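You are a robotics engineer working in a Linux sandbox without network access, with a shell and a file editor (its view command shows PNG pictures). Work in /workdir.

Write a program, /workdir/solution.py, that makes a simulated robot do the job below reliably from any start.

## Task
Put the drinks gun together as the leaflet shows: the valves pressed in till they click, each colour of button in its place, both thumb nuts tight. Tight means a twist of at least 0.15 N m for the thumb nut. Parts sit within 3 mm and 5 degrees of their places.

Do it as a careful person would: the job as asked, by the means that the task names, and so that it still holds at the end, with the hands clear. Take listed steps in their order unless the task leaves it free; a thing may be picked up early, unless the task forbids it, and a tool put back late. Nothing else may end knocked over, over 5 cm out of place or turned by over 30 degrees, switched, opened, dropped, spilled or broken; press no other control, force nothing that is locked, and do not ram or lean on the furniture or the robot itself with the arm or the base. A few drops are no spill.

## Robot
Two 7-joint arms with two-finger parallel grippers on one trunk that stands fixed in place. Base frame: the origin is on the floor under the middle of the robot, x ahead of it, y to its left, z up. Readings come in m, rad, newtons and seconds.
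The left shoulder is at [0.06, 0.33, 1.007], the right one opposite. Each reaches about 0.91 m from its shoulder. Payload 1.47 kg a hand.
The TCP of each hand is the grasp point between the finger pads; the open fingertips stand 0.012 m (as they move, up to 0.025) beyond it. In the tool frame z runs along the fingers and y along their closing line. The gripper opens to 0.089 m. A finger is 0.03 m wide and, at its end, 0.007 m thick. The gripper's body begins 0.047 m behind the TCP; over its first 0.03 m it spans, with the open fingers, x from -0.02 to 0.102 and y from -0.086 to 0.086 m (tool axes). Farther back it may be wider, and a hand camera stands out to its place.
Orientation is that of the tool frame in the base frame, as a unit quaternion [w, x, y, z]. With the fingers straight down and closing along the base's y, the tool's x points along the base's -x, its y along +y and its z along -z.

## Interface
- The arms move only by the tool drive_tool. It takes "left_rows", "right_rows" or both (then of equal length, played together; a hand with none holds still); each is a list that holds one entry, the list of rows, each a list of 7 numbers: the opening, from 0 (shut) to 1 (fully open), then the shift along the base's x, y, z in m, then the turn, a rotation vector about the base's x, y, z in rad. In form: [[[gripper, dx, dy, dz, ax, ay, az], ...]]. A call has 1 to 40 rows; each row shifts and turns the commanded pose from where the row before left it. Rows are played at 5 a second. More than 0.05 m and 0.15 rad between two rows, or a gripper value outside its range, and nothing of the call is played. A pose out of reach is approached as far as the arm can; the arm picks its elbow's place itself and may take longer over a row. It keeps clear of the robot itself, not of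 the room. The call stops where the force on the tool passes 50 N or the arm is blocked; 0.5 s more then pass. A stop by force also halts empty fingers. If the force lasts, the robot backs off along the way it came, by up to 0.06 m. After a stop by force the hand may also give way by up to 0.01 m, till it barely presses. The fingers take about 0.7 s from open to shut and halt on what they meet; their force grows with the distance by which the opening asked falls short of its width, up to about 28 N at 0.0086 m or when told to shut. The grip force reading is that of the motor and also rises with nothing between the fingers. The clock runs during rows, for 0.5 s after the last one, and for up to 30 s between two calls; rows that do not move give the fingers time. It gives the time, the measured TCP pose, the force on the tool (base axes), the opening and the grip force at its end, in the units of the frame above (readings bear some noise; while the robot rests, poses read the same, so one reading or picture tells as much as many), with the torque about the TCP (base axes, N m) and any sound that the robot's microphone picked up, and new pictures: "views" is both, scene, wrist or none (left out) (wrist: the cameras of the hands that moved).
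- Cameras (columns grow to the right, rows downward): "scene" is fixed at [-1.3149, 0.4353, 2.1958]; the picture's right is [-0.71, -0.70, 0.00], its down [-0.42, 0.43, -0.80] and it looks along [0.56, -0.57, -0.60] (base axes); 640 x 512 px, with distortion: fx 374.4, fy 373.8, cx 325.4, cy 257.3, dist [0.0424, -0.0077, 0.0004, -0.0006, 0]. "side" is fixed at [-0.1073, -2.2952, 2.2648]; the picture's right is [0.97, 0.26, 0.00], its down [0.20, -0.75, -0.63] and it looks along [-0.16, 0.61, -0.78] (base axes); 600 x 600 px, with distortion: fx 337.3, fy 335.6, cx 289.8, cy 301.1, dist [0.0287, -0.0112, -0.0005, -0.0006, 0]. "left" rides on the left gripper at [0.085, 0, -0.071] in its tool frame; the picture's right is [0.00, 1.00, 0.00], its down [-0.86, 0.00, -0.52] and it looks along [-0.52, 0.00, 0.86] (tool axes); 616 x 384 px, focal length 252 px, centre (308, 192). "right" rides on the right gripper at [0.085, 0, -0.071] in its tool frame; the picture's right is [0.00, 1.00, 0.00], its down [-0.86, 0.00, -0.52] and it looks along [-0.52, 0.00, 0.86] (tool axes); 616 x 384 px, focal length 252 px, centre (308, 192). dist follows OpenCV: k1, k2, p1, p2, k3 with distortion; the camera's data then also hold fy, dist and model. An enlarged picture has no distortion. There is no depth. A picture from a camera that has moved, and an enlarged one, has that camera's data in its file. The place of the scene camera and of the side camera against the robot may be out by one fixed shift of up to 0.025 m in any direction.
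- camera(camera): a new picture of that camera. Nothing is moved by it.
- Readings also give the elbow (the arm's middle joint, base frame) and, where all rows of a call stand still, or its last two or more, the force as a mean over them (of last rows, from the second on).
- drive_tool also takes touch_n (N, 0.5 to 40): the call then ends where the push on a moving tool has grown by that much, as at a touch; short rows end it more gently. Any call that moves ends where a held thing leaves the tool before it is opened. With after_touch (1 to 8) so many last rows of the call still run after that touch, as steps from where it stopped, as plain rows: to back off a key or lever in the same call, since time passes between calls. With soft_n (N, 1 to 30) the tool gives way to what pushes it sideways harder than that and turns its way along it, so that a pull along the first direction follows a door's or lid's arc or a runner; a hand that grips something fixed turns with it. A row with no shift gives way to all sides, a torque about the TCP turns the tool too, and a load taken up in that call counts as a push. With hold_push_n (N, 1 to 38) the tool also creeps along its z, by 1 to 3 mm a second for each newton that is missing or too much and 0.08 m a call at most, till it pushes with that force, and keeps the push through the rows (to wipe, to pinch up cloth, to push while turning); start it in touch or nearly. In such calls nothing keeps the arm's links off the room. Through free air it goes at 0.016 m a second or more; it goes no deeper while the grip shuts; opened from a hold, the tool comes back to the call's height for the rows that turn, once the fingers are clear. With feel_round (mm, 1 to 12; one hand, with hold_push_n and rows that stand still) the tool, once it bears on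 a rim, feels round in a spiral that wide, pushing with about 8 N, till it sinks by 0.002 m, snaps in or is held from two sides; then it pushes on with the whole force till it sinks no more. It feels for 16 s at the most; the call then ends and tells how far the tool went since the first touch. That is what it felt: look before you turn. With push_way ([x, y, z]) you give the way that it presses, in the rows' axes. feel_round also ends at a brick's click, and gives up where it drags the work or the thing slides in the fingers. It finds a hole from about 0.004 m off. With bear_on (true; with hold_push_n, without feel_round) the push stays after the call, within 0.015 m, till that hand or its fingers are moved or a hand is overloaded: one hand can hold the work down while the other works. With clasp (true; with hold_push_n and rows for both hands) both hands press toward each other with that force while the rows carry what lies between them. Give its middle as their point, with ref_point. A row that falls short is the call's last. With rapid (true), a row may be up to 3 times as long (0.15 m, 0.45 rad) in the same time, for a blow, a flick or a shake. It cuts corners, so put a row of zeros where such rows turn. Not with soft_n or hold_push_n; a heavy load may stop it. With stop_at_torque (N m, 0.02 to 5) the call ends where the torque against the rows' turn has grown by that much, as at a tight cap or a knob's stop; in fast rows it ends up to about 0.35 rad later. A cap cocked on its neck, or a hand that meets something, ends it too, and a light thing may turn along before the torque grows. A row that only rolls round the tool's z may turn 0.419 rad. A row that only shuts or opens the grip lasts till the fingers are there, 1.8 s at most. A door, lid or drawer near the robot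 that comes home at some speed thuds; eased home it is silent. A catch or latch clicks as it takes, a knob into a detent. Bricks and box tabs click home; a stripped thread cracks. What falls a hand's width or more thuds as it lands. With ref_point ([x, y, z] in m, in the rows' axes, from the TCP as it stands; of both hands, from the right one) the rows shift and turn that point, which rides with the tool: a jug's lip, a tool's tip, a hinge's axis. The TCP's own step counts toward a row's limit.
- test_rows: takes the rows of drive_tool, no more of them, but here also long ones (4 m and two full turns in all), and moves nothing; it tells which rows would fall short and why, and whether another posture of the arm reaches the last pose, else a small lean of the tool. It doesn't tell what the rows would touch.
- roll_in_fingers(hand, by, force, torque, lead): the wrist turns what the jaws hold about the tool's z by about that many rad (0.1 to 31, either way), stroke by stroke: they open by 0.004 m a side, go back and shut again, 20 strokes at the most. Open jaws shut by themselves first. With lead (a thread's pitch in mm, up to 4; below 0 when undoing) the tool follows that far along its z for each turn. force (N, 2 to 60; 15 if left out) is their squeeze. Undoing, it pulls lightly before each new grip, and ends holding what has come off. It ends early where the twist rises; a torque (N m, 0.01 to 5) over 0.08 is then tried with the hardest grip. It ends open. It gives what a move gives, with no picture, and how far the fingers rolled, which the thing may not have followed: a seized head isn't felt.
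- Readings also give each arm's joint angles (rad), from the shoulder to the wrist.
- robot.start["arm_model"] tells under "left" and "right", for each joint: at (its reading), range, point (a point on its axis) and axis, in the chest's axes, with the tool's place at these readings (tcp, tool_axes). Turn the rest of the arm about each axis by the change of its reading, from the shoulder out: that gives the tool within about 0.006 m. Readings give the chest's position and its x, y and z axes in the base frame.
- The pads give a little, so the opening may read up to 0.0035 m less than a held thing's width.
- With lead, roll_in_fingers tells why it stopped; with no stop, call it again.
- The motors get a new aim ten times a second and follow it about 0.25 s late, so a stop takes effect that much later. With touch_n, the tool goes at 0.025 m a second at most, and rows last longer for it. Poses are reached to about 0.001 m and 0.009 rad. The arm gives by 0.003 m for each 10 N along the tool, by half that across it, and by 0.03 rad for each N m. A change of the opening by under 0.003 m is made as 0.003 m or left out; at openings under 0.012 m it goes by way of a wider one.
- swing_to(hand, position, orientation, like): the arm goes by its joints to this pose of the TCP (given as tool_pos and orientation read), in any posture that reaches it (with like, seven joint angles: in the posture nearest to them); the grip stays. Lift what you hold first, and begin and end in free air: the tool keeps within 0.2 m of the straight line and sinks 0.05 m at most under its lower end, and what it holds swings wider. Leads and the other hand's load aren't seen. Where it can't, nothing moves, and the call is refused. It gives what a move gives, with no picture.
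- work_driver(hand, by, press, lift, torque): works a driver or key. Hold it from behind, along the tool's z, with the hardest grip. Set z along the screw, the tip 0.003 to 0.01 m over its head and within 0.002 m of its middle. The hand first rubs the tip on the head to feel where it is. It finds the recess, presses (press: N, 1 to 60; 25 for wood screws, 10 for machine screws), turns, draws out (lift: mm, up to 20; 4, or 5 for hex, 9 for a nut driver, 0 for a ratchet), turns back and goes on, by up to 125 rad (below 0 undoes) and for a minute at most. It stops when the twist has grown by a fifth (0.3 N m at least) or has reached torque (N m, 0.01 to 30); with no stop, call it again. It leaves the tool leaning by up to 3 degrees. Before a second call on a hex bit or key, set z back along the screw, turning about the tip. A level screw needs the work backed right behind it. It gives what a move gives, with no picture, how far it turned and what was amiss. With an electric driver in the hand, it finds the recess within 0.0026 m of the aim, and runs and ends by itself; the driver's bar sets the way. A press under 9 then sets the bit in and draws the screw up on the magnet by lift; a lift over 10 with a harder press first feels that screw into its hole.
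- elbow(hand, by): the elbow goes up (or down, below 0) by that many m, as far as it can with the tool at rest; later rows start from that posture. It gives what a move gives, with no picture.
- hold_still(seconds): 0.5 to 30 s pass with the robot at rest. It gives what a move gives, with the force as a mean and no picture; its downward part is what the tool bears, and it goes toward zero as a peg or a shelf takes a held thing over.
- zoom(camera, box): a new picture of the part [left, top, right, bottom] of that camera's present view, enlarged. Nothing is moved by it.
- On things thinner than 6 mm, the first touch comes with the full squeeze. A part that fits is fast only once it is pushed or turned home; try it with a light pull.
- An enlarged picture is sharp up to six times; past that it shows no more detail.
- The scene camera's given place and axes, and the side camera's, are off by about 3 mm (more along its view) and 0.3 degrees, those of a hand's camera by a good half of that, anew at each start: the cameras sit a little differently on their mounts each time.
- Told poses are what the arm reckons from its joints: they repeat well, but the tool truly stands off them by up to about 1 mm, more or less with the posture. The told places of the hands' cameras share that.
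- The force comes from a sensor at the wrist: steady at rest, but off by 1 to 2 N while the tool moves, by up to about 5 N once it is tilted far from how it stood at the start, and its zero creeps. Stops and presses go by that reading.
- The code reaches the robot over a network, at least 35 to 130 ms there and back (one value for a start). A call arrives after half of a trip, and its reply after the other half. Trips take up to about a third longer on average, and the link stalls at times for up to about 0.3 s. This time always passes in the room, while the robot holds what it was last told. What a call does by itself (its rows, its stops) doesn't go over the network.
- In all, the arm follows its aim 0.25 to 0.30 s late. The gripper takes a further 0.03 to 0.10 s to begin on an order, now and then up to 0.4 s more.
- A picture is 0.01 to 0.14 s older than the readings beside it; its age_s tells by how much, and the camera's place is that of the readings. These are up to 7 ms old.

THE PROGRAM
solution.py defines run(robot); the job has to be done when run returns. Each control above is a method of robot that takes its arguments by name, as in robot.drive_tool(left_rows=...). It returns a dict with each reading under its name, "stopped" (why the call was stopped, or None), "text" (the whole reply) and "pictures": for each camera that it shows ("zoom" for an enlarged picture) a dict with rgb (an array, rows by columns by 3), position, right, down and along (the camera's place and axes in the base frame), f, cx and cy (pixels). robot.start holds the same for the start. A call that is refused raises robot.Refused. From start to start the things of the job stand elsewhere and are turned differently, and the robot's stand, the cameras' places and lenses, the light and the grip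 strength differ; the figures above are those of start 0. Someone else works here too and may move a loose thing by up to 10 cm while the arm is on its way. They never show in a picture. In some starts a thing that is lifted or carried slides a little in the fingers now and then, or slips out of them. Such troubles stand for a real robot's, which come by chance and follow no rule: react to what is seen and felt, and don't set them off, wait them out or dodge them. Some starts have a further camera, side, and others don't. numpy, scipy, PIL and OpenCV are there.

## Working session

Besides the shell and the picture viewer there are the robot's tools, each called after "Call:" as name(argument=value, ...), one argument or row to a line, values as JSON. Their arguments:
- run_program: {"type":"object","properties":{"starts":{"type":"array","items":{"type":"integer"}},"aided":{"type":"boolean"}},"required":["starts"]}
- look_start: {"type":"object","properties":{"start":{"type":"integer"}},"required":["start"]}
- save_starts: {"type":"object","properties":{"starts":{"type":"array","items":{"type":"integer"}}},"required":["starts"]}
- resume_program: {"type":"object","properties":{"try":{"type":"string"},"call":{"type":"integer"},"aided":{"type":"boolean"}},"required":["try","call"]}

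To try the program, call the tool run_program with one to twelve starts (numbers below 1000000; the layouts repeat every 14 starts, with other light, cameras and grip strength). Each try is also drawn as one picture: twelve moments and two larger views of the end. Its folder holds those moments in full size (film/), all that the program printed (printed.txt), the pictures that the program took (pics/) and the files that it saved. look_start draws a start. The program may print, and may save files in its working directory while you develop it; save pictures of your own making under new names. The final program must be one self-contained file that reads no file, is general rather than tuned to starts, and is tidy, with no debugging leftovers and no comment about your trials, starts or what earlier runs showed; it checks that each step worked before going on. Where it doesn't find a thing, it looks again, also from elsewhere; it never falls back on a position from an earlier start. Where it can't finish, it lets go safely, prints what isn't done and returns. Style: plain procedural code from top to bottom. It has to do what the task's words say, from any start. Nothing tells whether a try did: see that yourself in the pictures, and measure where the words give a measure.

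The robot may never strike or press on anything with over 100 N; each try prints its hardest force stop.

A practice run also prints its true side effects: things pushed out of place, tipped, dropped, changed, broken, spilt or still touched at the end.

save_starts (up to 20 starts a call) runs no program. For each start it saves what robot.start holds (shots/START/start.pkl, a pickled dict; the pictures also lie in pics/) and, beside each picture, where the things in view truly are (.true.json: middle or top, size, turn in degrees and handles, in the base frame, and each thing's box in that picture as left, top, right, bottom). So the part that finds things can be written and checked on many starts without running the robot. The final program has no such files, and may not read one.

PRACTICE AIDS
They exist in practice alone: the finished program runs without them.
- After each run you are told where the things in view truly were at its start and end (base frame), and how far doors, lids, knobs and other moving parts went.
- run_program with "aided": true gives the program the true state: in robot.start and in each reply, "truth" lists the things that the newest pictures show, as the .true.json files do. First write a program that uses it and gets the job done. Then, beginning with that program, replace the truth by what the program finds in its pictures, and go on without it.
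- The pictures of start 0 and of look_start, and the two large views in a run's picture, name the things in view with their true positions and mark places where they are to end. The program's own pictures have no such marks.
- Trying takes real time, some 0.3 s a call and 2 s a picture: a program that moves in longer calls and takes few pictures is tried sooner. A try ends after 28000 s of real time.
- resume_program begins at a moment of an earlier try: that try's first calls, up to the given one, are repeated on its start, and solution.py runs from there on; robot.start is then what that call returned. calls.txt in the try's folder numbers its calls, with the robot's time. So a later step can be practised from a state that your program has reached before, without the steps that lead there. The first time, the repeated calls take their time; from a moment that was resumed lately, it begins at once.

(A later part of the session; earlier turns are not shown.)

```bash
cd /workdir && cat src/a_head.py src/b_vis.py
```

```text
"""Put the drinks gun together: valves, retainer plate, buttons, face plate, thumb nuts.

The hands work leaning forward with the camera on the upper side, so that it looks
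straight down. Every part is measured just before it is taken, again in the fingers,
and once more in its place. Lengths are in metres, angles in radians.
"""
import contextlib
import itertools

import cv2
import numpy as np
from scipy.ndimage import maximum_filter
from scipy.spatial.transform import Rotation

MM = 0.001
UP = np.array([0.0, 0.0, 1.0])
HANDS = ("left", "right")

# The hand and its camera, in the tool frame.
FULL_OPENING = 0.0887
CAMERA_PLACE = np.array([0.085, 0.0, -0.071])
CAMERA_AXES = np.array([[0.0, 1.0, 0.0], [-0.8563, 0.0, -0.5164], [-0.5164, 0.0, 0.8563]])
JOINT_STIFFNESS = np.array([1150.0, 1150, 770, 770, 770, 615, 615])
TOOL_GIVE = np.array([0.15, 0.15, 0.3]) * MM
EASY_POSTURE = np.array([0.0, -0.3, 0.0, 2.1, 0.0, 1.0, 0.0])

# The kit. Round parts are stacks of (radius, bottom, top). The gun's frame has its origin in
# the middle of its top face, x from the handle to the far stud and y to the left.
USUAL_TABLE_HEIGHT = 0.73
GUN_HEIGHT = 73.5 * MM
GUN_BLOCKS = np.array([  # middle x and y, half length and width, top, bottom
    [0, 0, 63, 28, 0, -25], [-118, 0, 56, 17, -1, -28], [-191, 0, 17, 11, -4, -26], [22, 0, 12, 12, -25, -58],
    [58, 0, 10, 35, -14, -74], [-54, 0, 14, 35, -14, -74], [-150, 0, 7, 18, -28, -74], [-47, 0, 118, 41, -69, -74],
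    *[[x, y, 4, 4, -66, -74] for x in (0, -110) for y in (-32, 32)]]) * MM
STACKS = {"valve": np.array([[7.0, 0, 16], [5.0, 16, 31]]) * MM,
          "button": np.array([[9.5, 0, 1.5], [8.0, 1.5, 17]]) * MM,
          "nut": np.array([[6.7, 0, 11], [11.5, 11, 22]]) * MM}
RINGS = {"valve": np.array([[6.0, 0], [7, 5], [7, 11]]) * MM,  # further circles that show: radius, height
         "button": np.array([[5.7, 0]]) * MM, "nut": np.array([[3.3, 0]]) * MM}
PLATES = {"retainer": {"thickness": 5 * MM, "hole": 5.9 * MM},
          "face plate": {"thickness": 10 * MM, "hole": 9.0 * MM}}
PLATE_HALF = np.array([62.0, 27.0]) * MM
REST_HEIGHT = 12 * MM
VALVE_IN_RACK = 4 * MM
BORES = np.array([[x, y, 0.0] for x in (25, 0, -25) for y in (12.5, -12.5)]) * MM
LEAFLET_COLOURS = ("red", "yellow", "green", "orange", "white", "blue")
PART_COLOURS = {"valve": ("white",), "button": LEAFLET_COLOURS, "nut": ("yellow", "orange")}
TINTS = {  # hue and its spread, least and most saturation, brightness in the shade; all against the table's grey
    "valve": (46, 20, 0.08, 0.25, 0.8), "nut": (40, 14, 0.6, 1, 0.25),
    "red button": (350, 20, 0.4, 1, 0.25), "yellow button": (53, 21, 0.5, 1, 0.4),
    "green button": (128, 52, 0.35, 1, 0.2), "orange button": (21, 11, 0.6, 1, 0.4),
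    "white button": (0, 180, 0, 0.12, 1.4), "blue button": (235, 50, 0.4, 1, 0.2)}
STUDS = np.array([[51.0, 0, 0], [-51.0, 0, 0]]) * MM
STUD_HEIGHT = 25 * MM
SEAT_HEIGHTS = {"valve": -15.5 * MM, "retainer": 0.0, "button": 7 * MM, "face plate": 5 * MM, "nut": 15.5 * MM}

# How each part is held: how high over its foot the pads' lowest corners lie and how far behind
# its middle, its width there, and the openings for taking it and for letting it go.
GRIPS = {kind: dict(zip(("height", "behind", "width", "take", "release"), np.array(values) * MM))
         for kind, values in {"valve": (18.5, 2, 10, 24, 14), "button": (8, 1, 16, 29, 20),
                              "nut": (12, 1, 23, 36, 29), "retainer": (-3, 4, 54, 62, 60),
                              "face plate": (-2, 4, 54, 62, 60)}.items()}

# How each part goes in, as heights over its seat: where it first meets the gun, how far down the
# fingers take it, where it counts as far enough in, and the pushes (N) that it may need on the way.
ENTRIES = {kind: dict(zip(("rim", "deepest", "enough"), np.array(heights) * MM), pushes=pushes)
           for kind, heights, pushes in (("valve", (15.5, 6, 12.5), (8, 13, 17, 20)),
                                         ("retainer", (25, 4, 11), (2, 3, 4)),
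                                         ("button", (8.5, 2, 5), (4, 7, 12)),
                                         ("face plate", (20, 2, 11), (3, 4, 4, 5, 6)),
                                         ("nut", (9.5, 4, 7.5), (3,)))}
NUT_STROKE = 0.8
TILTS = (-0.35, -0.2, 0.0, 0.25, 0.5, 0.75, 0.95, 1.1, 1.2)

# Where the cameras look the table over: x and y of the place under the camera, its height, and the
# y and the span of the picture's middle. The last two of the usual views look under the gun.
USUAL_VIEWS = ((-0.015, -0.125, 0.3, -0.125, 0.27), (-0.195, -0.125, 0.3, -0.125, 0.27), (-0.03, -0.18, 0.19, 0, 0.17),
               (-0.03, 0.18, 0.19, 0, 0.17), (-0.195, 0.125, 0.3, 0.125, 0.27), (-0.015, 0.125, 0.3, 0.125, 0.27))
FURTHER_VIEWS = ((0.06, 0.25, 0.3, 0.25, 0.3), (-0.14, 0.25, 0.3, 0.25, 0.3), (-0.2, 0, 0.25, 0, 0.3),
                 (0.08, 0, 0.3, 0, 0.3), (0.06, -0.25, 0.3, -0.25, 0.3), (-0.14, -0.25, 0.3, -0.25, 0.3))

state = {}


class Trouble(Exception):
    """A step did not work out; the caller looks again and tries anew."""


# ---------------------------------------------------------------- geometry

def turn(vector):
    return Rotation.from_rotvec(vector).as_matrix()


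def about_z(angle):
    return turn(UP * angle)


def heading(yaw):
    return np.array([np.cos(yaw), np.sin(yaw), 0.0])


def yaw_of(axes):
    return np.arctan2(axes[1, 0], axes[0, 0])


def wrap(angle, period=2 * np.pi):
    return (angle + period / 2) % period - period / 2


def unit(vectors):
    return vectors / np.linalg.norm(vectors, axis=-1, keepdims=True)


def raised(pose, height):
    return pose[0] + height * UP, pose[1]


def on_gun(points):
    """Points of the gun's frame in the base frame."""
    return state["gun"][0] + np.asarray(points) @ state["gun"][1].T


def table_height():
    return state["gun"][0][2] - GUN_HEIGHT


def leaning(yaw, tilt, roll=0.0):
    """Tool axes: fingers down, their tips swung forward along yaw by tilt, the camera on top."""
    z = np.sin(tilt) * heading(yaw) - np.cos(tilt) * UP
    x = np.cos(tilt) * heading(yaw) + np.sin(tilt) * UP
    return turn(roll * heading(yaw)) @ np.column_stack([x, np.cross(z, x), z])


# ---------------------------------------------------------------- pictures

def prepared(raw, hand):
    """A hand camera's picture with the tool's pose and the camera's corrected place."""
    axes = np.array([raw["right"], raw["down"], raw["along"]], float)
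    tool = Rotation.from_matrix(axes.T @ CAMERA_AXES).as_matrix()
    tcp = np.array(raw["position"]) - tool @ state["told_mount"][hand]
    return {"rgb": np.asarray(raw["rgb"], np.float32), "axes": axes, "f": raw["f"],
            "centre": np.array([raw["cx"], raw["cy"]]) - 0.5, "tool": tool, "tcp": tcp,
            "eye": tcp + tool @ state["mount"][hand]}


def project(pic, points):
    seen = (points - pic["eye"]) @ pic["axes"].T
    return pic["centre"] + pic["f"] * seen[..., :2] / np.maximum(seen[..., 2:], 1e-3)


def on_level(pic, pixels, z):
    """The points at height z that are seen at some pixels."""
    rays = (np.asarray(pixels) - pic["centre"]) / pic["f"] @ pic["axes"][:2] + pic["axes"][2]
    return pic["eye"] + rays * (z - pic["eye"][2]) / np.minimum(rays[..., 2:], -1e-3)


def sample(image, pixels):
    """Image values at an array of pixel places; zero outside the image."""
    flat = pixels.reshape(-1, 2).astype(np.float32)
    padded = np.resize(flat, (-(-len(flat) // 1024) * 1024, 2)).reshape(-1, 1024, 2)
    values = cv2.remap(image, padded, None, cv2.INTER_LINEAR)
    values = values.reshape((-1,) + image.shape[2:])[:len(flat)]
    return values.reshape(pixels.shape[:-1] + image.shape[2:])


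def edge_tensor(rgb, blur):
    """Products of the relative colour gradients, in units of a just clear edge."""
    smooth = cv2.GaussianBlur(rgb, (0, 0), blur)
    window = 2 * int(3 * blur) + 3
    level = cv2.dilate(smooth.mean(axis=2), np.ones((window, window), np.uint8))
    level = cv2.blur(level, (window, window))[..., None] + np.float32(10)
    gx = cv2.Sobel(smooth, cv2.CV_32F, 1, 0, ksize=1) / level
    gy = cv2.Sobel(smooth, cv2.CV_32F, 0, 1, ksize=1) / level
    tensor = np.dstack([(gx * gx).sum(2), (gx * gy).sum(2), (gy * gy).sum(2)])
    energy = tensor[..., 0] + tensor[..., 2]
    grain = np.sqrt(np.percentile(energy[energy > 0], 35)) if energy.any() else 0.0
    return tensor / np.float32(2.0 * grain + 0.05 / blur) ** 2


def edge_support(pic, points, tangents, blur):
    """How strongly the picture shows an edge at each model point, from 0 to 1."""
    if ("edges", blur) not in pic:
        pic["edges", blur] = edge_tensor(pic["rgb"], blur)
    pixels = project(pic, points)
    t = project(pic, points + 1e-4 * tangents) - pixels
    t /= np.linalg.norm(t, axis=-1, keepdims=True) + 1e-12
    j = sample(pic["edges", blur], pixels)
    across = j[..., 0] * t[..., 1] ** 2 - 2 * j[..., 1] * t[..., 0] * t[..., 1] + j[..., 2] * t[..., 0] ** 2
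    along = j[..., 0] + j[..., 2] - across
    strength = np.sqrt(np.maximum(across - 3 * along, 0.0))
    return strength / (strength + 1.0)


def line(a, b, count):
    a, b = np.array(a, float), np.array(b, float)
    return np.hstack([np.linspace(a, b, count), np.tile(unit(b - a), (count, 1))])


def circle(x, y, z, radius, count=36):
    a = np.arange(count) * 2 * np.pi / count
    zero = np.zeros(count)
    return np.column_stack([x + radius * np.cos(a), y + radius * np.sin(a), z + zero,
                            -np.sin(a), np.cos(a), zero])


def moved(model, place, axes):
    return np.hstack([model[:, :3] @ axes.T + place, model[:, 3:] @ axes.T])


def fit_edges(views, pivot, freedoms, step=0.5 * MM, polished=4):
    """Move an edge model (rows of point and tangent) till it lies on the edges of some pictures.

    views: (picture, model as seen there) each. freedoms: (shift direction, turn axis, range) each.
    Gives the shift, the turn about pivot and the edges' mean support.
    """
    shifts, spins, limits = (np.array(column, float) for column in zip(*freedoms))
    speeds = [np.cross(shifts[:, None] + np.cross(spins[:, None], model[:, :3] - pivot), unit(model[:, :3] - pic["eye"]))
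              for pic, model in views]
    steps = step / np.linalg.norm(np.hstack(speeds), axis=2).max(axis=1).clip(1e-3)

    def scores(trials, blur, most):
        rotations = Rotation.from_rotvec(trials @ spins).as_matrix().transpose(0, 2, 1)
        support = []
        for pic, model in views:
            pixel = (pivot - pic["eye"]) @ pic["axes"][2] / pic["f"]
            points = (model[:, :3] - pivot) @ rotations + (pivot + trials @ shifts)[:, None]
            support.append(edge_support(pic, points, model[:, 3:] @ rotations, np.clip(round(blur / pixel, 1), 1, most)))
        return np.hstack(support).mean(axis=1)

    grid = np.array(list(itertools.product(*[np.linspace(-r, r, 2 * int(np.ceil(r / s)) + 1)
                                             for r, s in zip(limits, steps)])))
    values = np.concatenate([scores(part, 0.6 * step, 5) for part in np.array_split(grid, 1 + len(grid) // 1000)])
    around = np.array(list(itertools.product((-1.0, 0.0, 1.0), repeat=len(freedoms)))) * steps
    tried, results = [], []
    for start in grid[np.argsort(-values)[:200]]:
        if len(tried) < polished and all(np.abs((start - other) / steps).max() >= 1.5 for other in tried):
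            tried.append(start)
            for scale in (0.6, 0.4, 0.3, 0.2, 0.15, 0.1, 0.07, 0.05, 0.03):
                trials = np.clip(start + scale * around, -limits - steps, limits + steps)
                local = scores(trials, 0.12 * MM, 2)
                start = trials[np.argmax(local)]
            results.append((local.max(), start))
    support, best = max(results, key=lambda result: result[0], default=(values.max(), grid[np.argmax(values)]))
    return best @ shifts, turn(best @ spins), float(support)


def slide(direction, limit):
    return direction, np.zeros(3), limit


def spin(axis, limit):
    return np.zeros(3), axis, limit
```

```bash
cd /workdir && cat src/c_models.py src/d_motion.py
```

```text
# ---------------------------------------------------------------- edge models

def rectangle(half, z, count=24):
    corners = [(half[0] * a, half[1] * b, z) for a, b in ((1, 1), (1, -1), (-1, -1), (-1, 1))]
    return np.vstack([line(a, b, count)[1:-1] for a, b in zip(corners, corners[1:] + corners[:1])])


def finger_model():
    """The edges of the fully open fingers in the tool frame."""
    edges = []
    for side in (1, -1):
        y, back = side * FULL_OPENING / 2, side * (FULL_OPENING / 2 + 7.5 * MM)
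        edges += [line([-0.011, y, 0.011], [0.011, y, 0.011], 30),
                  line([-0.01435, y, 0.008], [-0.01435, y, -0.02], 30),
                  line([0.01435, y, 0.008], [0.01435, y, -0.02], 20),
                  line([0.015, back, 0.006], [0.015, back, -0.018], 20)]
    return np.vstack(edges)


def work_model():
    """The edges of the gun, as far as it is built, that show from above."""
    built = [kind for kind, _ in state["built"]]
    plates = [kind for kind in built if kind in PLATES]
    if plates:
        edges = [rectangle(PLATE_HALF, SEAT_HEIGHTS[plates[-1]] + part_height(plates[-1]), 12)]
        edges += [circle(x, y, STUD_HEIGHT - 0.3 * MM, 2.8 * MM, 40) for x, y, _ in STUDS if "nut" not in built]
    else:
        edges = [rectangle(PLATE_HALF + 0.5 * MM, 0.0)]
    for index, (x, y, _) in enumerate(BORES):
        kind = "button" if index < built.count("button") else "valve" if index < built.count("valve") else None
        if kind:
            radius, _, top = STACKS[kind][-1] + [0, 0, SEAT_HEIGHTS[kind]]
            edges += [circle(x, y, top, radius - MM, 24), circle(x, y, top - MM, radius, 24)]
        else:
            edges += [circle(x, y, 0.0, 8.2 * MM, 24), circle(x, y, -MM, 7.2 * MM, 24)]
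    return np.vstack(edges)


def plate_model(name):
    """The top edges of a plate, from the middle of its underside."""
    top, radius = PLATES[name]["thickness"], PLATES[name]["hole"]
    return np.vstack([circle(x, y, top, radius, 24) for x, y, _ in BORES]
                     + [circle(x, y, top, 3.8 * MM, 14) for x, y, _ in STUDS] + [rectangle(PLATE_HALF, top)])


def sight_lines(points, eye, length, step):
    return points[:, None] + unit(eye - points)[:, None] * np.arange(0.7 * MM, length, step)[:, None]


def round_model(kind, eye, place, axes):
    """The edges of a round part that can be seen from eye."""
    stack = STACKS[kind]
    eye = (eye - place) @ axes
    edges = [circle(0, 0, z, radius) for radius, z in [*RINGS[kind], (stack[-1, 0] - MM, stack[-1, 2])]]
    for radius, bottom, top in stack:
        rim = top - MM if top - bottom > 3 * MM else top
        edges += [circle(0, 0, rim, radius, 48), circle(0, 0, bottom, radius)]
        off_axis = np.hypot(eye[0], eye[1])
        count = int((rim - bottom) * off_axis / np.linalg.norm(eye) / (0.7 * MM))
        if count > 1 and off_axis > radius:
            for side in (1, -1):
                foot = radius * heading(np.arctan2(eye[1], eye[0]) + side * np.arccos(radius / off_axis))
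                edges.append(line(foot + bottom * UP, foot + rim * UP, count))
    edges = np.vstack(edges)
    sight = sight_lines(edges[:, :3], eye, 0.035, 0.7 * MM)
    hidden = np.zeros(len(edges), bool)
    for radius, bottom, top in stack:
        inside = np.hypot(sight[..., 0], sight[..., 1]) < radius - 0.2 * MM
        hidden |= (inside & (sight[..., 2] > bottom) & (sight[..., 2] < top - MM)).any(axis=1)
    return moved(edges[~hidden], place, axes)


def part_model(kind, eye, place, axes):
    return moved(plate_model(kind), place, axes) if kind in PLATES else round_model(kind, eye, place, axes)


def part_height(kind):
    return PLATES[kind]["thickness"] if kind in PLATES else STACKS[kind][-1, 2]


def part_points(kind):
    """Points on a part's outline, in its own frame."""
    if kind in PLATES:
        return np.vstack([rectangle(PLATE_HALF * share, 0.0) for share in (1.0, 0.6, 0.2)])[:, :3]
    return np.vstack([circle(0, 0, z, radius, 16) for radius, *ends in STACKS[kind] for z in ends])[:, :3]


def fingertip(opening):
    """How far the fingertips stand beyond the TCP: the fingers swing on 55 mm links."""
    return np.sqrt(0.055 ** 2 - (opening / 2 - 0.0089) ** 2) - 0.030


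def corner_pose(point, yaw, tilt, opening, roll=0.0):
    """The tool's pose with the middle between the pads' lowest corners at point."""
    axes = leaning(yaw, tilt, roll)
    return point - axes @ [-0.015 if tilt >= 0 else 0.015, 0, fingertip(opening)], axes


def behind_fingers(pic, points):
    sight = (sight_lines(points, pic["eye"], 0.3, 2 * MM) - pic["tcp"]) @ pic["tool"]
    out = np.abs(sight[..., 1]) - pic["opening"] / 2
    back = fingertip(pic["opening"]) - sight[..., 2]
    thickness = np.interp(back, [0, 0.006, 0.03, 0.06], [0.009, 0.014, 0.018, 0.05])
    return ((out > -0.6 * MM) & (out < thickness) & (np.abs(sight[..., 0]) < 0.016) & (back > -MM)).any(axis=1)


def in_view(pic, model):
    """The part of a model that is in the picture and not behind the fingers."""
    pixels = project(pic, model[:, :3])
    inside = ((pixels > 3) & (pixels < np.array(pic["rgb"].shape[1::-1]) - 3)).all(axis=1)
    return model[inside & ~behind_fingers(pic, model[:, :3])]


# ---------------------------------------------------------------- finding things

def plan_view(pic, z, cell=0.8 * MM, reach=0.4):
    """The picture laid out on the level z: a map of colours and the base x, y of its corner."""
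    height, width = pic["rgb"].shape[:2]
    below = on_level(pic, (width / 2, height / 2), z)[:2]
    frame = [on_level(pic, (u, v), z)[:2] for u in (0, width) for v in (0, height)]
    low = np.maximum(np.min(frame, axis=0), below - reach)
    high = np.minimum(np.max(frame, axis=0), below + reach)
    xs, ys = np.meshgrid(np.arange(low[0], high[0], cell), np.arange(low[1], high[1], cell))
    pixels = project(pic, np.dstack([xs, ys, np.full(xs.shape, z)])).astype(np.float32)
    return {"rgb": cv2.remap(pic["rgb"], pixels, None, cv2.INTER_LINEAR), "corner": low, "cell": cell, "z": z}


def ring_map(view, radius):
    """For each place of a plan view, how well a circle of this radius is drawn round it."""
    if "lines" not in view:
        tensor = edge_tensor(view["rgb"], 1.0)
        energy = tensor[..., 0] + tensor[..., 2] + np.float32(1e-6)
        weight = np.sqrt(energy) / (np.sqrt(energy) + 1) / energy
        view["lines"] = (tensor[..., 0] - tensor[..., 2]) * weight, 2 * tensor[..., 1] * weight
    r = radius / view["cell"]
    y, x = np.mgrid[-int(r) - 3:int(r) + 4, -int(r) - 3:int(r) + 4]
    band = np.exp(-0.5 * ((np.hypot(x, y) - r) / 0.8) ** 2)
    band /= band.sum()
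    angle = 2 * np.arctan2(y, x)
    return (cv2.filter2D(view["lines"][0], -1, (band * np.cos(angle)).astype(np.float32))
            + cv2.filter2D(view["lines"][1], -1, (band * np.sin(angle)).astype(np.float32)))


def peaks(view, score, least, most=150):
    rows, columns = np.nonzero((score == maximum_filter(score, 9)) & (score > least))
    order = np.argsort(-score[rows, columns])[:most]
    places = view["corner"] + view["cell"] * np.column_stack([columns, rows])[order]
    return np.column_stack([places, np.full(len(places), view["z"])]), score[rows, columns][order]


def hole_patterns(pic, z, radius):
    """Places and yaws, best first, at which the six-hole pattern shows on the level z."""
    view = plan_view(pic, z)
    rings = ring_map(view, radius)
    seeds, _ = peaks(view, rings, 0.15)
    rings = cv2.dilate(rings, np.ones((3, 3), np.uint8))
    yaws = np.radians(np.arange(0, 360, 2.0))
    turns = Rotation.from_rotvec(yaws[:, None] * UP).as_matrix().transpose(0, 2, 1)
    found = []
    for seed in seeds:
        holes = seed + (BORES - BORES[2]) @ turns
        values = sample(rings, (holes[..., :2] - view["corner"]) / view["cell"])
        values = 0.5 * values.mean(axis=1) + 0.5 * np.sort(values, axis=1)[:, 1]
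        best = np.argmax(values)
        found.append((float(values[best]), holes[best].mean(axis=0), yaws[best]))
    return sorted((f for f in found if f[0] > 0.2), key=lambda f: -f[0])[:6]


def greyed(pic):
    """The picture's colours with the table's grey as (1, 1, 1)."""
    if "greyed" not in pic:
        pixels = pic["rgb"][::4, ::4].reshape(-1, 3)
        top = pixels.max(axis=1)
        dull = pixels[(top - pixels.min(axis=1) < 0.25 * top) & (top > 0.6 * np.median(top)) & (top < 245)]
        pic["greyed"] = pic["rgb"] / (np.median(dull if len(dull) > 50 else pixels, axis=0) + 1)
    return pic["greyed"]


def colours_at(pic, points):
    return sample(greyed(pic), project(pic, points))


def likeness(pic, name):
    """For each pixel, from 0 to 1, how well it has the colour of the part of this name."""
    if ("like", name) not in pic:
        middle, spread, palest, deepest, bright = TINTS[name]
        hue, saturation, value = cv2.split(cv2.cvtColor(cv2.GaussianBlur(greyed(pic), (0, 0), 1.2), cv2.COLOR_RGB2HSV))
        fitting = (np.abs(wrap(hue - middle, 360)) <= spread) & (saturation >= palest) & (saturation <= deepest)
        pic["like", name] = fitting * np.clip(2 * value / bright - 1, 0, 1)
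    return pic["like", name]


def novelty(pic, before):
    """For each pixel, from 0 to 1, how far it differs from an earlier picture taken from the same place."""
    now, old = (np.log(cv2.GaussianBlur(greyed(each), (0, 0), 1.0) + 0.15) for each in (pic, before))
    rows, columns = np.indices(now.shape[:2])
    old = sample(old, project(before, on_level(pic, np.dstack([columns, rows]), table_height())))
    near = np.ones((5, 5), np.uint8)
    return np.clip(np.maximum(now - cv2.dilate(old, near), cv2.erode(old, near) - now).max(axis=2) / 0.15, 0, 1)


def disc(place, radius):
    return np.vstack([circle(*place, share * radius, 20)[:, :3] for share in (0.35, 0.6, 0.8, 1.0)])


def colour_name(pic, points):
    hue, saturation, value = cv2.cvtColor(np.float32([colours_at(pic, points)]), cv2.COLOR_RGB2HSV)[0].T
    vivid = saturation >= np.median(saturation)
    if np.median(saturation[vivid]) < 0.27:
        return "white" if np.percentile(value, 70) > 1.12 else "grey"
    mean_hue = np.degrees(np.angle(np.exp(1j * np.radians(hue[vivid])).mean())) % 360
    return ("red", "orange", "yellow", "green", "blue", "red")[np.searchsorted([10, 32, 75, 180, 290], mean_hue)]


def colour_of(pic, kind, place):
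    """The colour of an upright round part's top."""
    radius, _, top = STACKS[kind][-1]
    return colour_name(pic, disc(place + top * UP, radius - 1.5 * MM))


def evenness(pic, kind, place):
    """The share of the rim of an upright round part's top that is of one colour."""
    radius, _, top = STACKS[kind][-1]
    rim = colours_at(pic, circle(*(place + top * UP), radius - 1.3 * MM, 40)[:, :3])
    usual = np.median(rim, axis=0)
    return np.mean(np.linalg.norm(rim - usual, axis=1) < 0.22 * np.linalg.norm(usual))


def label_yaw(pic, place, near):
    """Which way is up on a button's label: of the two readings, the one nearer to this yaw."""
    grid = np.mgrid[-26:27, -26:27].reshape(2, -1).T * 0.25 * MM
    grid = grid[np.hypot(*grid.T) < 6.5 * MM]
    shade = colours_at(pic, place + np.column_stack([grid, np.full(len(grid), part_height("button"))])).sum(axis=1)
    ink = np.abs(shade - np.median(shade[np.hypot(*grid.T) > 5.5 * MM]))
    ink = (ink - 0.25 * ink.max()).clip(0)
    along = np.angle(ink @ (grid[:, 0] + 1j * grid[:, 1]) ** 2) / 2
    return near + wrap(along + np.pi / 2 - near, np.pi)


def middle_of(kind, place, axes):
    return place + axes[:, 2] * part_height(kind) / 2


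def fit_part(pics, kind, place, axes, freedoms, step=0.5 * MM, polished=4):
    """Fit a part's edges near a pose. Gives the new pose and the edges' support."""
    views = [(pic, in_view(pic, part_model(kind, pic["eye"], place, axes))) for pic in pics]
    if min(len(model) for _, model in views) < 30:
        return (place, axes), 0.0
    middle = middle_of(kind, place, axes)
    shift, rotation, support = fit_edges(views, middle, freedoms, step, polished)
    return (middle + shift + rotation @ (place - middle), rotation @ axes), support


def kind_of(name):
    return "button" if name.endswith("button") else name


def match_part(pics, name, start, freedoms, **options):
    """Fit a part near a pose. Gives the new pose and how well the edges and the colour agree with it."""
    kind = kind_of(name)
    (place, axes), support = fit_part(pics, kind, *start, freedoms, **options)
    if kind in STACKS:
        inner = middle_of(kind, place, axes) + 0.6 * (part_points(kind) - UP * part_height(kind) / 2) @ axes.T
        support *= min(1.0, 0.5 + 0.7 * np.mean([sample(likeness(pic, name), project(pic, inner)) for pic in pics]))
    return (place, axes), support


def level_slides(limit):
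    return [slide(axis, limit) for axis in np.eye(3)[:2]]


def in_kit_area(place, margin=0.0):
    x, y, _ = (place - state["gun"][0]) @ state["gun"][1]
    return -0.31 < x < 0.11 + margin and abs(y) < 0.33 + margin


def racks_in(pic):
    """The blue valve rack, as a block, if all of it shows."""
    view = plan_view(pic, table_height() + REST_HEIGHT)
    red, _, blue = cv2.GaussianBlur(view["rgb"], (0, 0), 1.0).transpose(2, 0, 1)
    outlines = cv2.findContours(np.uint8(blue > 1.45 * red + 4), cv2.RETR_EXTERNAL, cv2.CHAIN_APPROX_SIMPLE)[0]
    racks = []
    for middle, size, angle in map(cv2.minAreaRect, outlines):
        place, half = view["corner"] + view["cell"] * np.array(middle), view["cell"] * np.array(size) / 2
        if min(half) > 0.025 and max(half) < 0.08:
            racks.append(block(place, np.radians(angle), half, view["z"]))
    return racks


def plates_in(pic):
    found = []
    for kind, plate in PLATES.items():
        level = table_height() + REST_HEIGHT
        for _, place, yaw in hole_patterns(pic, level + plate["thickness"], plate["hole"])[:2]:
            start = np.append(place[:2], level), about_z(yaw)
            freedoms = level_slides(2 * MM) + [slide(UP, 6 * MM), spin(UP, 0.04)]
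            fitted, support = fit_part([pic], kind, *start, freedoms, step=1.2 * MM)
            if support > 0.6 and in_kit_area(place):
                found.append({"kind": kind, "name": kind, "pose": fitted, "support": support})
    return found


def round_parts_in(pic):
    """The valves, buttons and nuts that stand upright on the table or in the rack."""
    found = []
    for kind, stack in STACKS.items():
        level = table_height() + (VALVE_IN_RACK if kind == "valve" else 0.0)
        view = plan_view(pic, level + stack[-1, 2] - MM)
        for place in peaks(view, ring_map(view, stack[-1, 0] - 0.3 * MM), 0.18, 24)[0]:
            place[2] = level
            colour = colour_of(pic, kind, place)
            if colour not in PART_COLOURS[kind] or not in_kit_area(place):
                continue
            (place, axes), support = fit_part([pic], kind, place, np.eye(3), level_slides(1.5 * MM))
            if support < 0.53 or evenness(pic, kind, place) < 0.6:
                continue
            if kind == "button":
                axes = about_z(label_yaw(pic, place, yaw_of(state["gun"][1])))
            name = f"{colour} button" if kind == "button" else kind
            found.append({"kind": kind, "name": name, "pose": (place, axes), "support": support})
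    return found


# ---------------------------------------------------------------- moving and looking

def call(control, **arguments):
    try:
        reply = getattr(state["robot"], control)(**arguments)
    except state["robot"].Refused as refusal:
        raise Trouble(f"{control} was refused: {refusal}") from refusal
    if "left_tool_pos" in reply:
        state["reading"] = reply
    trace(control, arguments, reply)  #DEV
    return reply


def reading(hand, name):
    return np.array(state["reading"][f"{hand}_{name}"])


def pose(hand):
    return reading(hand, "tool_pos"), Rotation.from_quat(np.roll(reading(hand, "orientation"), -1)).as_matrix()


def row(hand, shift=(0, 0, 0), rotation=(0, 0, 0)):
    return [float(v) for v in (np.clip(state["jaws"][hand] / FULL_OPENING, 0, 1), *shift, *rotation)]


def rows_through(hand, poses, pace, turn_pace=0.12):
    rows = []
    for (p0, a0), (p1, a1) in zip([state["aim"][hand]] + list(poses), poses):
        rotation = Rotation.from_matrix(a1 @ a0.T).as_rotvec()
        count = int(max(1, np.ceil(np.linalg.norm(p1 - p0) / pace), np.ceil(np.linalg.norm(rotation) / turn_pace)))
        rows += [row(hand, (p1 - p0) / count, rotation / count)] * count
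    return rows


def play(hand, rows, **options):
    """Play rows and keep count of the commanded pose, which is finer than the motors' steps."""
    track = [state["aim"][hand]]
    reply = call("drive_tool", **{f"{hand}_rows": [rows]}, **options)
    for step in np.repeat(np.array(rows) / 10, 10, axis=0):
        track.append((track[-1][0] + step[1:4], turn(step[4:]) @ track[-1][1]))
    place, axes = pose(hand)
    if "on the row's line" in reply["text"]:
        track.append(min(track, key=lambda p: np.linalg.norm(p[0] - place) + 0.01 * np.linalg.norm(p[1] - axes)))
    elif reply["stopped"] or "out of reach" in reply["text"]:
        track.append((place, axes))
    state["aim"][hand] = track[-1]
    if "left the tool" in (reply["stopped"] or ""):
        raise Trouble("the part slipped out of the fingers")
    return reply


def go(hand, *poses, pace=0.04, settle=0, **options):
    """Move through poses. Gives why the move was stopped, or None."""
    rows = rows_through(hand, poses, pace) + [row(hand)] * settle
    for first in range(0, len(rows), 40):
        stopped = play(hand, rows[first:first + 40], **options)["stopped"]
        if stopped:
            return stopped
    return None


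def move(hand, *poses, **options):
    """Move through free air."""
    stopped = go(hand, *poses, **options)
    if stopped or np.linalg.norm(pose(hand)[0] - poses[-1][0]) > 8 * MM:
        raise Trouble(f"the {hand} hand did not get where it was sent ({stopped or 'out of reach'})")


def settle_at(hand, target):
    """Go to a pose in free air and correct what the motors' coarse steps leave over."""
    move(hand, target, pace=0.01, settle=1)
    miss = (target[0] - pose(hand)[0]) * [1, 1, 0]
    if np.linalg.norm(miss) > 0.7 * MM:
        play(hand, [row(hand, 0.6 * miss), row(hand)])


def lift(hand, height, pace=0.01):
    move(hand, raised(state["aim"][hand], height), pace=pace)


def feel_down(hand, depth, touch=3.0, pace=1.5 * MM):
    """Sink straight down till the hand touches something. Gives whether it did."""
    state["rest_force"][hand] = reading(hand, "contact_force")
    return bool(go(hand, raised(state["aim"][hand], -depth), pace=pace, touch_n=touch))


def wiggle(hand):
    """Circle and twist a little, so that what the hand bears on can slip off an edge into its hole."""
    place, axes = state["aim"][hand]
    circuit = [(place + 1.3 * MM * heading(angle), about_z(0.012 * np.sin(1.5 * angle)) @ axes)
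               for angle in np.arange(16) * np.pi / 4]
    go(hand, *circuit, (place, axes), settle=2)


def set_jaws(hand, opening):
    state["jaws"][hand] = opening
    play(hand, [row(hand)])
    return float(reading(hand, "opening"))


def give(hand):
    """How the tool's pose yields to a force and a torque on it, as a 6 x 6 matrix."""
    model = state["arm_model"][hand]
    axes, origin, joints = np.array(state["reading"]["chest axes"]).T, np.zeros(3), []
    for point, axis, start, angle in zip(model["point"], model["axis"], model["at"], reading(hand, "joint angles")):
        point, axis = axes @ point + origin, axes @ unit(np.array(axis))
        joints.append((point, axis))
        step = turn(axis * (angle - start))
        axes, origin = step @ axes, step @ (origin - point) + point
    tcp = axes @ model["tcp"] + origin
    jacobian = np.array([[*np.cross(axis, tcp - point), *axis] for point, axis in joints]).T
    matrix = jacobian / JOINT_STIFFNESS @ jacobian.T
    tool = pose(hand)[1]
    matrix[:3, :3] += tool * TOOL_GIVE @ tool.T
    return matrix


def force(hand):
    return reading(hand, "contact_force") - state["rest_force"][hand]


def bear_down(hand, push):
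    """Lean on what the hand touches with this force, straight down. Gives the reply."""
    step = give(hand)[:, :3] @ (force(hand) - push * UP)
    return play(hand, [row(hand, step[:3] / 2, step[3:] / 2)] * 2 + [row(hand)] * 2)


def look(hand, point=None, span=None):
    """A picture from a hand; with a point, enlarged so that it is about span high there."""
    if point is None:
        raw = call("camera", camera=hand)["pictures"][hand]
    else:
        place, axes = pose(hand)
        seen = CAMERA_AXES @ ((point - place) @ axes - state["mount"][hand])
        centre, f = state["lens"][hand]
        half = centre * np.clip(f * span / (2 * centre[1] * max(seen[2], 0.02)), 1 / 6, 1)
        middle = np.clip(centre + f * seen[:2] / max(seen[2], 0.02), half, 2 * centre - half)
        box = [float(v) for v in (*(middle - half), *(middle + half))]
        raw = call("zoom", camera=hand, box=box)["pictures"]["zoom"]
    pic = prepared(raw, hand)
    pic.update(hand=hand, opening=float(reading(hand, "opening")))
    keep(pic)  #DEV
    return pic


def calibrate_camera(hand):
    """Find how the camera sits on its mount from the outline of the open fingers."""
    pic = look(hand, pose(hand)[0], 0.075)
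    shift, _, support = fit_edges([(pic, moved(finger_model(), pic["tcp"], pic["tool"]))], pic["tcp"],
                                  [slide(axis, 6 * MM) for axis in pic["tool"].T], step=0.8 * MM)
    if support > 0.55:
        state["mount"][hand] = state["mount"][hand] - shift @ pic["tool"]
        state["calibrated"].add(hand)
    log("mount", hand, state["mount"][hand] / MM, support)  #DEV


def begin(robot):
    state.clear()
    state.update(robot=robot, reading=robot.start, arm_model=robot.start["arm_model"], calibrated=set(),
                 rest_force={}, aim={}, jaws={}, told_mount={}, mount={}, lens={}, shoulder={},
                 working=None, held=None, gun=None, seen_from=None, built=[], loose=[], fixtures={},
                 first_views={}, wanted=[], mishaps=[])
    for hand in HANDS:
        raw = robot.start["pictures"][hand]
        axes = np.array([raw["right"], raw["down"], raw["along"]]).T @ CAMERA_AXES
        state["told_mount"][hand] = state["mount"][hand] = (raw["position"] - pose(hand)[0]) @ axes
        state["lens"][hand] = np.array([raw["cx"], raw["cy"]]), raw["f"]
        state["jaws"][hand], state["aim"][hand] = FULL_OPENING, pose(hand)
        state["shoulder"][hand] = robot.start["chest position"] + (
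            np.array(robot.start["arm_model"][hand]["point"][0]) @ robot.start["chest axes"])
```

```bash
cd /workdir && cat src/e_plan.py src/f_search.py
```

```text
# ---------------------------------------------------------------- room and reach

def hand_points(opening):
    """Points on the hand's outline, in the tool frame."""
    tip, points = fingertip(opening), []
    outline = [(x, 0.0) for x in np.arange(-15, 16, 3.0)] + [(x, b) for x in (-15, 15) for b in np.arange(3, 76, 4.0)]
    for x, back in outline:
        thickness = np.interp(back, [0, 6, 30, 45, 61, 76], [7.5, 12, 16, 34, 42, 38])
        points += [(x * MM, side * (opening / 2 + out * MM), tip - back * MM)
                   for side in (1, -1) for out in (0, thickness / 2, thickness)]
    points += [(x, y, z) for x in np.linspace(-0.02, 0.102, 9) for y in (-0.035, 0, 0.035) for z in (-0.047, -0.1)]
    rings = [circle(0, 0, z, radius, 16)[:, :3] for radius, z in ((0.04, -0.085), (0.05, -0.13), (0.052, -0.19))]
    return np.vstack([points] + rings)


def load_points():
    """Points on the held part's outline, in the tool frame."""
    place, axes = state["held"]["in_hand"]
    return place + part_points(state["held"]["kind"]) @ axes.T


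def block(place, yaw, half, top, radius=0.0, bottom=0.0):
    """An obstacle: a level box with its upright edges rounded by radius."""
    return [place[0], place[1], yaw, half[0], half[1], radius, bottom, top]


def part_blocks(kind, place, axes):
    """A part in any pose as a few blocks."""
    if kind in PLATES:
        pieces = 1 if axes[2, 2] > 0.999 else 6
        half = np.append(PLATE_HALF / [pieces, pieces / 2 if pieces > 1 else 1], part_height(kind) / 2)
        middles = itertools.product(*[np.arange(h - whole, whole, 2 * h) for h, whole in zip(half, PLATE_HALF)], half[2:])
        extent = np.abs(about_z(-yaw_of(axes)) @ axes) @ half
        return [block(middle, yaw_of(axes), extent, middle[2] + extent[2], 0, middle[2] - extent[2])
                for middle in place + np.array(list(middles)) @ axes.T]
    axis, blocks = axes[:, 2], []
    lean, rise = np.hypot(*axis[:2]), abs(axis[2])
    for radius, bottom, top in STACKS[kind]:
        middle, half = place + axis * (bottom + top) / 2, (top - bottom) / 2
        extent = half * rise + radius * lean
        blocks.append(block(middle, np.arctan2(axis[1], axis[0]), (half * lean, radius * (1 - rise)),
                            middle[2] + extent, radius * rise, middle[2] - extent))
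    return blocks


def obstacles(without=None):
    """The table with all that is known to stand on it, but for one loose part."""
    if state["gun"] is None:
        return np.array([block((0, 0), 0, (9, 9), USUAL_TABLE_HEIGHT + 0.12)])
    (_, _, level), axes = state["gun"]
    blocks = [block((0, 0), 0, (9, 9), table_height())] + sum(state["fixtures"].values(), [])
    blocks += [block(on_gun([x, y, 0]), yaw_of(axes), half, level + top, 0, level + bottom)
               for x, y, *half, top, bottom in GUN_BLOCKS]
    blocks += [block(stud, 0, (0, 0), level + STUD_HEIGHT, 3 * MM, level) for stud in on_gun(STUDS)]
    for kind, seat in state["built"]:
        blocks += part_blocks(kind, on_gun(seat), axes)
    for part in state["loose"]:
        if part is not without:
            blocks += part_blocks(part["kind"], *part["pose"])
    return np.array(blocks)


def solid(blocks):
    """The same blocks with no space under them, as they are met from above."""
    return blocks * [1, 1, 1, 1, 1, 1, 0, 1]


def surroundings():
    """What stands round the kit is not mapped, so the hands had better stay high there."""
    return np.array([block(on_gun([x, y, 0]), yaw_of(state["gun"][1]), (0.3, 0.3), table_height() + 0.08)
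                     for x, y in ((0.1, 0.57), (0.1, -0.57), (0.4, 0))])


def gaps(points, blocks):
    """How far each point is from each block; below zero inside it."""
    x, y, yaw, half_x, half_y, radius, bottom, top = blocks.T
    dx, dy = points[..., :1] - x, points[..., 1:2] - y
    along = np.abs(dx * np.cos(yaw) + dy * np.sin(yaw)) - half_x
    across = np.abs(dy * np.cos(yaw) - dx * np.sin(yaw)) - half_y
    beside = np.hypot(along.clip(0), across.clip(0)) + np.maximum(along, across).clip(None, 0) - radius
    above = np.maximum(points[..., 2:] - top, bottom - points[..., 2:])
    return np.hypot(beside.clip(0), above.clip(0)) + np.maximum(beside, above).clip(None, 0)


def room(points, target, blocks):
    """The least gap between the blocks and points that ride with the tool."""
    return gaps(target[0] + points @ target[1].T, blocks).min()


def bearing(hand, place):
    offset = place - state["shoulder"][hand]
    return np.arctan2(offset[1], offset[0])


def reach_cost(hand, target):
    """How awkward a pose is for an arm: stretched, folded or twisted. Infinite if out of reach."""
    wrist = target[0] - 0.247 * target[1][:, 2] - state["shoulder"][hand]
    along = wrist @ target[1][:, 2]
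    distance = np.hypot(along, np.sqrt(wrist @ wrist - along ** 2) - 0.076)
    twist = wrap(yaw_of(target[1]) - bearing(hand, target[0]))
    most = 2.5 - 1.5 * np.hypot(*target[1][:2, 2])
    if not 0.13 < distance < 0.637 or abs(twist) > most:
        return np.inf
    return max(0, (distance - 0.61) / 0.02, (0.2 - distance) / 0.03) ** 2 + 1.8 * (twist / most) ** 2


def crowding(points, target, blocks):
    """The cost of a pose that is tight for room, off the mapped area or has failed before; infinite if blocked."""
    placed = target[0] + points @ target[1].T
    gap = gaps(placed, blocks).min()
    if gap < 0.5 * MM:
        return np.inf
    sideways = gaps(placed, blocks + [0, 0, 0, 0, 0, 0, 0, -MM]).min()
    outside = np.clip(-gaps(placed, surroundings()).min() / (3 * MM), 0, 8)
    failed = sum(np.linalg.norm(target[0] - place) < 0.008 and np.linalg.norm(target[1] - axes) < 0.25
                 for place, axes in state["mishaps"])
    return max(0, 2.5 - gap / (2 * MM)) ** 2 + 12 * max(0, 2 - sideways / MM) + outside + 15 * failed


def pose_cost(hand, target, points, blocks):
    """How awkward it is to come straight down to a pose; infinite if it can't be done."""
    cost = max(reach_cost(hand, target), reach_cost(hand, raised(target, 0.05)))
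    return cost + crowding(points, target, solid(blocks)) if np.isfinite(cost) else cost


def reachable(hand, poses):
    reply = call("test_rows", **{f"{hand}_rows": [rows_through(hand, poses, 0.2, 0.6)]})
    return "every row is in reach" in reply["text"]


def between(a, b, share):
    return a[0] + share * (b[0] - a[0]), turn(share * Rotation.from_matrix(b[1] @ a[1].T).as_rotvec()) @ a[1]


def steps_along(path):
    return (between(a, b, share) for a, b in zip(path, path[1:]) for share in
            np.linspace(0, 1, 3 + int(np.linalg.norm(b[0] - a[0]) / 0.012 + np.linalg.norm(b[1] - a[1]) / 0.2)))


def swing(hand, target):
    """Go by the joints to a pose, with the elbow up and the wrist in the middle of its range."""
    like = EASY_POSTURE.copy()
    like[0] = bearing(hand, target[0]) * state["arm_model"][hand]["axis"][0][2]
    call("swing_to", hand=hand, position=[float(v) for v in target[0]], like=[float(v) for v in like],
         orientation=[float(v) for v in np.roll(Rotation.from_matrix(target[1]).as_quat(), 1)])
    state["aim"][hand] = pose(hand)


def travel(hand, goal):
    """Go to a pose by the lowest simple path on which the hand and its load clear everything."""
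    start, blocks, held = state["aim"][hand], obstacles(), state["held"]
    if state["gun"] is not None:
        blocks = np.vstack([blocks, surroundings()])
    points = hand_points(state["jaws"][hand])
    if held:
        points = np.vstack([hand_points(held["width"]), load_points()])
    needed = min(18 * MM, 0.9 * room(points, start, blocks), 0.9 * room(points, goal, blocks))

    def via(share, level):
        place, axes = between(start, goal, share)
        return np.append(place[:2], level), axes

    low = max(start[0][2], goal[0][2])
    high = max(low, blocks[:, -1].max() + 0.085)
    paths = [[goal]] + [[via(share, low), goal] for share in (0.7, 0.4, 0.0)]
    paths += [[via(a, level), via(b, level), goal] for level in (low, (low + high) / 2, high)
              for a, b in ((0.3, 0.7), (0.0, 0.7), (0.3, 1.0), (0.0, 1.0))]
    for path in paths:
        if all(room(points, step, blocks) >= needed for step in steps_along([start] + path)):
            break
    if not reachable(hand, path):
        go(hand, via(0.0, high + 0.04))
        swing(hand, via(1.0, high + 0.04))
        path = [goal]
    move(hand, *path, pace=0.03 if held else 0.04, settle=2)


def park(hand):
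    """Take a hand up and back beside the trunk."""
    state["jaws"][hand] = FULL_OPENING
    shoulder, (place, axes) = state["shoulder"][hand], state["aim"][hand]
    if place[2] < shoulder[2] - 0.05:
        go(hand, (np.append(place[:2], shoulder[2] - 0.05), axes))
    swing(hand, (shoulder + [0.3, 0.15 * shoulder[1], 0.03], leaning(0, 0.5)))


def use(hand):
    """One hand works at a time; the other one waits out of its way."""
    if state["working"] not in (None, hand):
        park(state["working"])
    state["working"] = hand


# ---------------------------------------------------------------- looking round

def look_down(point, height, yaw, hand=None):
    """Bring a camera with open fingers over a point, so that it looks straight down. Gives the hand."""
    options = []
    for candidate, back, swivel, higher in itertools.product([hand] if hand else HANDS, (0.05, 0.09, 0.14),
                                                             (0, 0.4, -0.4), (0, 0.04, 0.08)):
        axes = leaning(yaw + swivel, 0.54 + (back - 0.05) / height)
        target = point - back * heading(yaw + swivel) + (height + higher) * UP - axes @ CAMERA_PLACE, axes
        cost = 30 * back + 5 * abs(swivel) + 15 * higher + 3 * (candidate != state["working"])
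        cost += reach_cost(candidate, target)
        if np.isfinite(cost) and (state["gun"] is None or room(hand_points(FULL_OPENING), target, obstacles()) > 0.015):
            options.append((cost, candidate, target))
    for _, hand, target in sorted(options, key=lambda option: option[0])[:16:3]:
        use(hand)
        state["jaws"][hand] = FULL_OPENING
        try:
            travel(hand, target)
        except Trouble:
            continue
        if hand not in state["calibrated"]:
            calibrate_camera(hand)
        return hand
    raise Trouble("a place to look at is out of reach")


def gun_at(place, yaw):
    """Take a near look at a hole pattern. Gives the gun's pose if that is what it is."""
    yaw = wrap(yaw - np.arctan2(place[1], place[0]), np.pi) + np.arctan2(place[1], place[0])
    hand = look_down(place, 0.22, yaw)
    pic = look(hand, place, 0.22)
    model = in_view(pic, moved(work_model(), place, about_z(yaw)))
    shift, rotation, support = fit_edges([(pic, model)], place, [slide(axis, 9 * MM) for axis in np.eye(3)]
                                         + [spin(UP, 0.05)], step=1.2 * MM)
    place, axes = place + shift, rotation @ about_z(yaw)
    ends = [np.median(colours_at(pic, disc(place + way * 0.085 * axes[:, 0], 0.01))) for way in (-1, 1)]
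    log("gun_at", place / MM, np.degrees(yaw_of(axes)), support, np.array(ends))  #DEV
    if support < 0.55 or min(ends) > 0.8:
        return None
    return place, axes @ about_z(np.pi * np.argmin(ends))


def find_gun():
    """Search the space before the robot for the gun's six bores, first where the hands point."""
    middle = pose("left")[0] + pose("right")[0]
    ahead = np.arctan2(middle[1], middle[0])
    for hand in HANDS:
        park(hand)
    for swivel, distance in itertools.product((0, 0.5, -0.5, 1.0, -1.0), (0.68, 0.5)):
        point = distance * heading(ahead + swivel) + (USUAL_TABLE_HEIGHT + GUN_HEIGHT) * UP
        pic = look(look_down(point, 0.27, ahead + swivel))
        patterns = hole_patterns(pic, point[2], 7.8 * MM)
        log("patterns", [(round(s, 2), np.round(p, 3)) for s, p, _ in patterns])  #DEV
        for _, place, yaw in [pattern for pattern in patterns if pattern[0] > 0.4][:2]:
            state["gun"] = gun_at(place, yaw)
            if state["gun"] is not None:
                return
    raise Trouble("the gun was not found")


def feel_gun_height():
    """Touch the gun between its bores: that tells its height, and the table's, better than a picture."""
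    hand, (place, axes) = state["working"], state["gun"]
    target = corner_pose(on_gun([12.5 * MM, 0, 0]), yaw_of(axes), 0.66, 0.0)
    state["jaws"][hand] = 0.0
    move(hand, raised(target, 0.045), raised(target, 8 * MM), settle=1)
    if not feel_down(hand, 18 * MM):
        raise Trouble("the gun is not where it was seen")
    state["gun"] = place + (pose(hand)[0][2] - target[0][2] - 0.4 * MM) * UP, axes
    log("gun height", state["gun"][0][2] / MM)  #DEV
    lift(hand, 0.05, pace=0.025)


def inspect_gun(hand, yaw):
    """Measure the gun's place anew, for it has some play in its stand. Gives the picture."""
    place, axes = state["gun"]
    look_down(place + 0.025 * heading(yaw), 0.19, yaw, hand)
    pic = look(hand, place, 0.15)
    freedoms = level_slides(4 * MM) + [spin(UP, 0.02)] * all(kind == "valve" for kind, _ in state["built"])
    shift, rotation, support = fit_edges([(pic, in_view(pic, moved(work_model(), place, axes)))], place, freedoms)
    log("gun", shift / MM, yaw_of(rotation), support, (place + shift) / MM)  #DEV
    if support > 0.4:
        state["gun"], state["seen_from"] = (place + shift, rotation @ axes), (hand, yaw)
    return pic


def look_over(views):
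    """Pictures of the table from some viewpoints, each with the first one that was taken from there."""
    pairs = []
    for view in views:
        x, y, height, aim, span = view
        first = state["first_views"].get(view, {})
        try:
            hand = look_down(on_gun([x, y, -GUN_HEIGHT]), height, yaw_of(state["gun"][1]), first.get("hand"))
        except Trouble:
            continue
        pic = look(hand, on_gun([x, aim, -GUN_HEIGHT]), span)
        pairs.append((pic, state["first_views"].setdefault(view, pic)))
    return pairs


def known_parts():
    """The kind and pose of each part that is known to be loose or built in."""
    return ([(part["kind"], *part["pose"]) for part in state["loose"]]
            + [(kind, on_gun(seat), state["gun"][1]) for kind, seat in state["built"]])


def missing(name):
    return state["wanted"].count(name) > sum(part["name"] == name for part in state["loose"])


def note_laid_out(part):
    """Add a part of the kit as it is laid out to the loose ones, with the rest that it lies on."""
    kind, (place, axes), fixtures = part["kind"], part["pose"], state["fixtures"]
    state["fixtures"] = {}
    taken = gaps(place[None], solid(obstacles()[1:])).min() < 4 * MM
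    state["fixtures"] = fixtures
    in_rack = "rack" in fixtures and gaps(place[None], np.array(fixtures["rack"])).min() < 0
    if taken or not missing(part["name"]) or (in_rack and kind != "valve"):
        return
    if kind in PLATES:
        place[2] = table_height() + REST_HEIGHT
        fixtures[kind] = [block(place + axes @ [x, 0, 0], yaw_of(axes), half, place[2]) for x, half in
                          ((0.038, (0.005, 0.039)), (-0.038, (0.005, 0.039)), (0, (0.038, 0.005)))]
    elif "rack" in fixtures and not in_rack:
        place[2] = table_height()
    state["loose"].append(part)


def survey_kit():
    """Find the parts as they are laid out on both sides of the gun."""
    pics = [pic for pic, _ in look_over(USUAL_VIEWS) if pic["eye"][2] > table_height() + 0.28]
    racks = [rack for pic in pics for rack in racks_in(pic)]
    if racks:
        state["fixtures"]["rack"] = [max(racks, key=lambda rack: rack[3] * rack[4])]
    found = [part for pic in pics for part in plates_in(pic) + round_parts_in(pic)]
    for part in sorted(found, key=lambda part: (part["kind"] not in PLATES, -part["support"])):
        note_laid_out(part)
    log("loose", *[f"{p['name'][:6]}{np.round(p['pose'][0] / MM)}{p['support']:.2f}" for p in state["loose"]])  #DEV
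```

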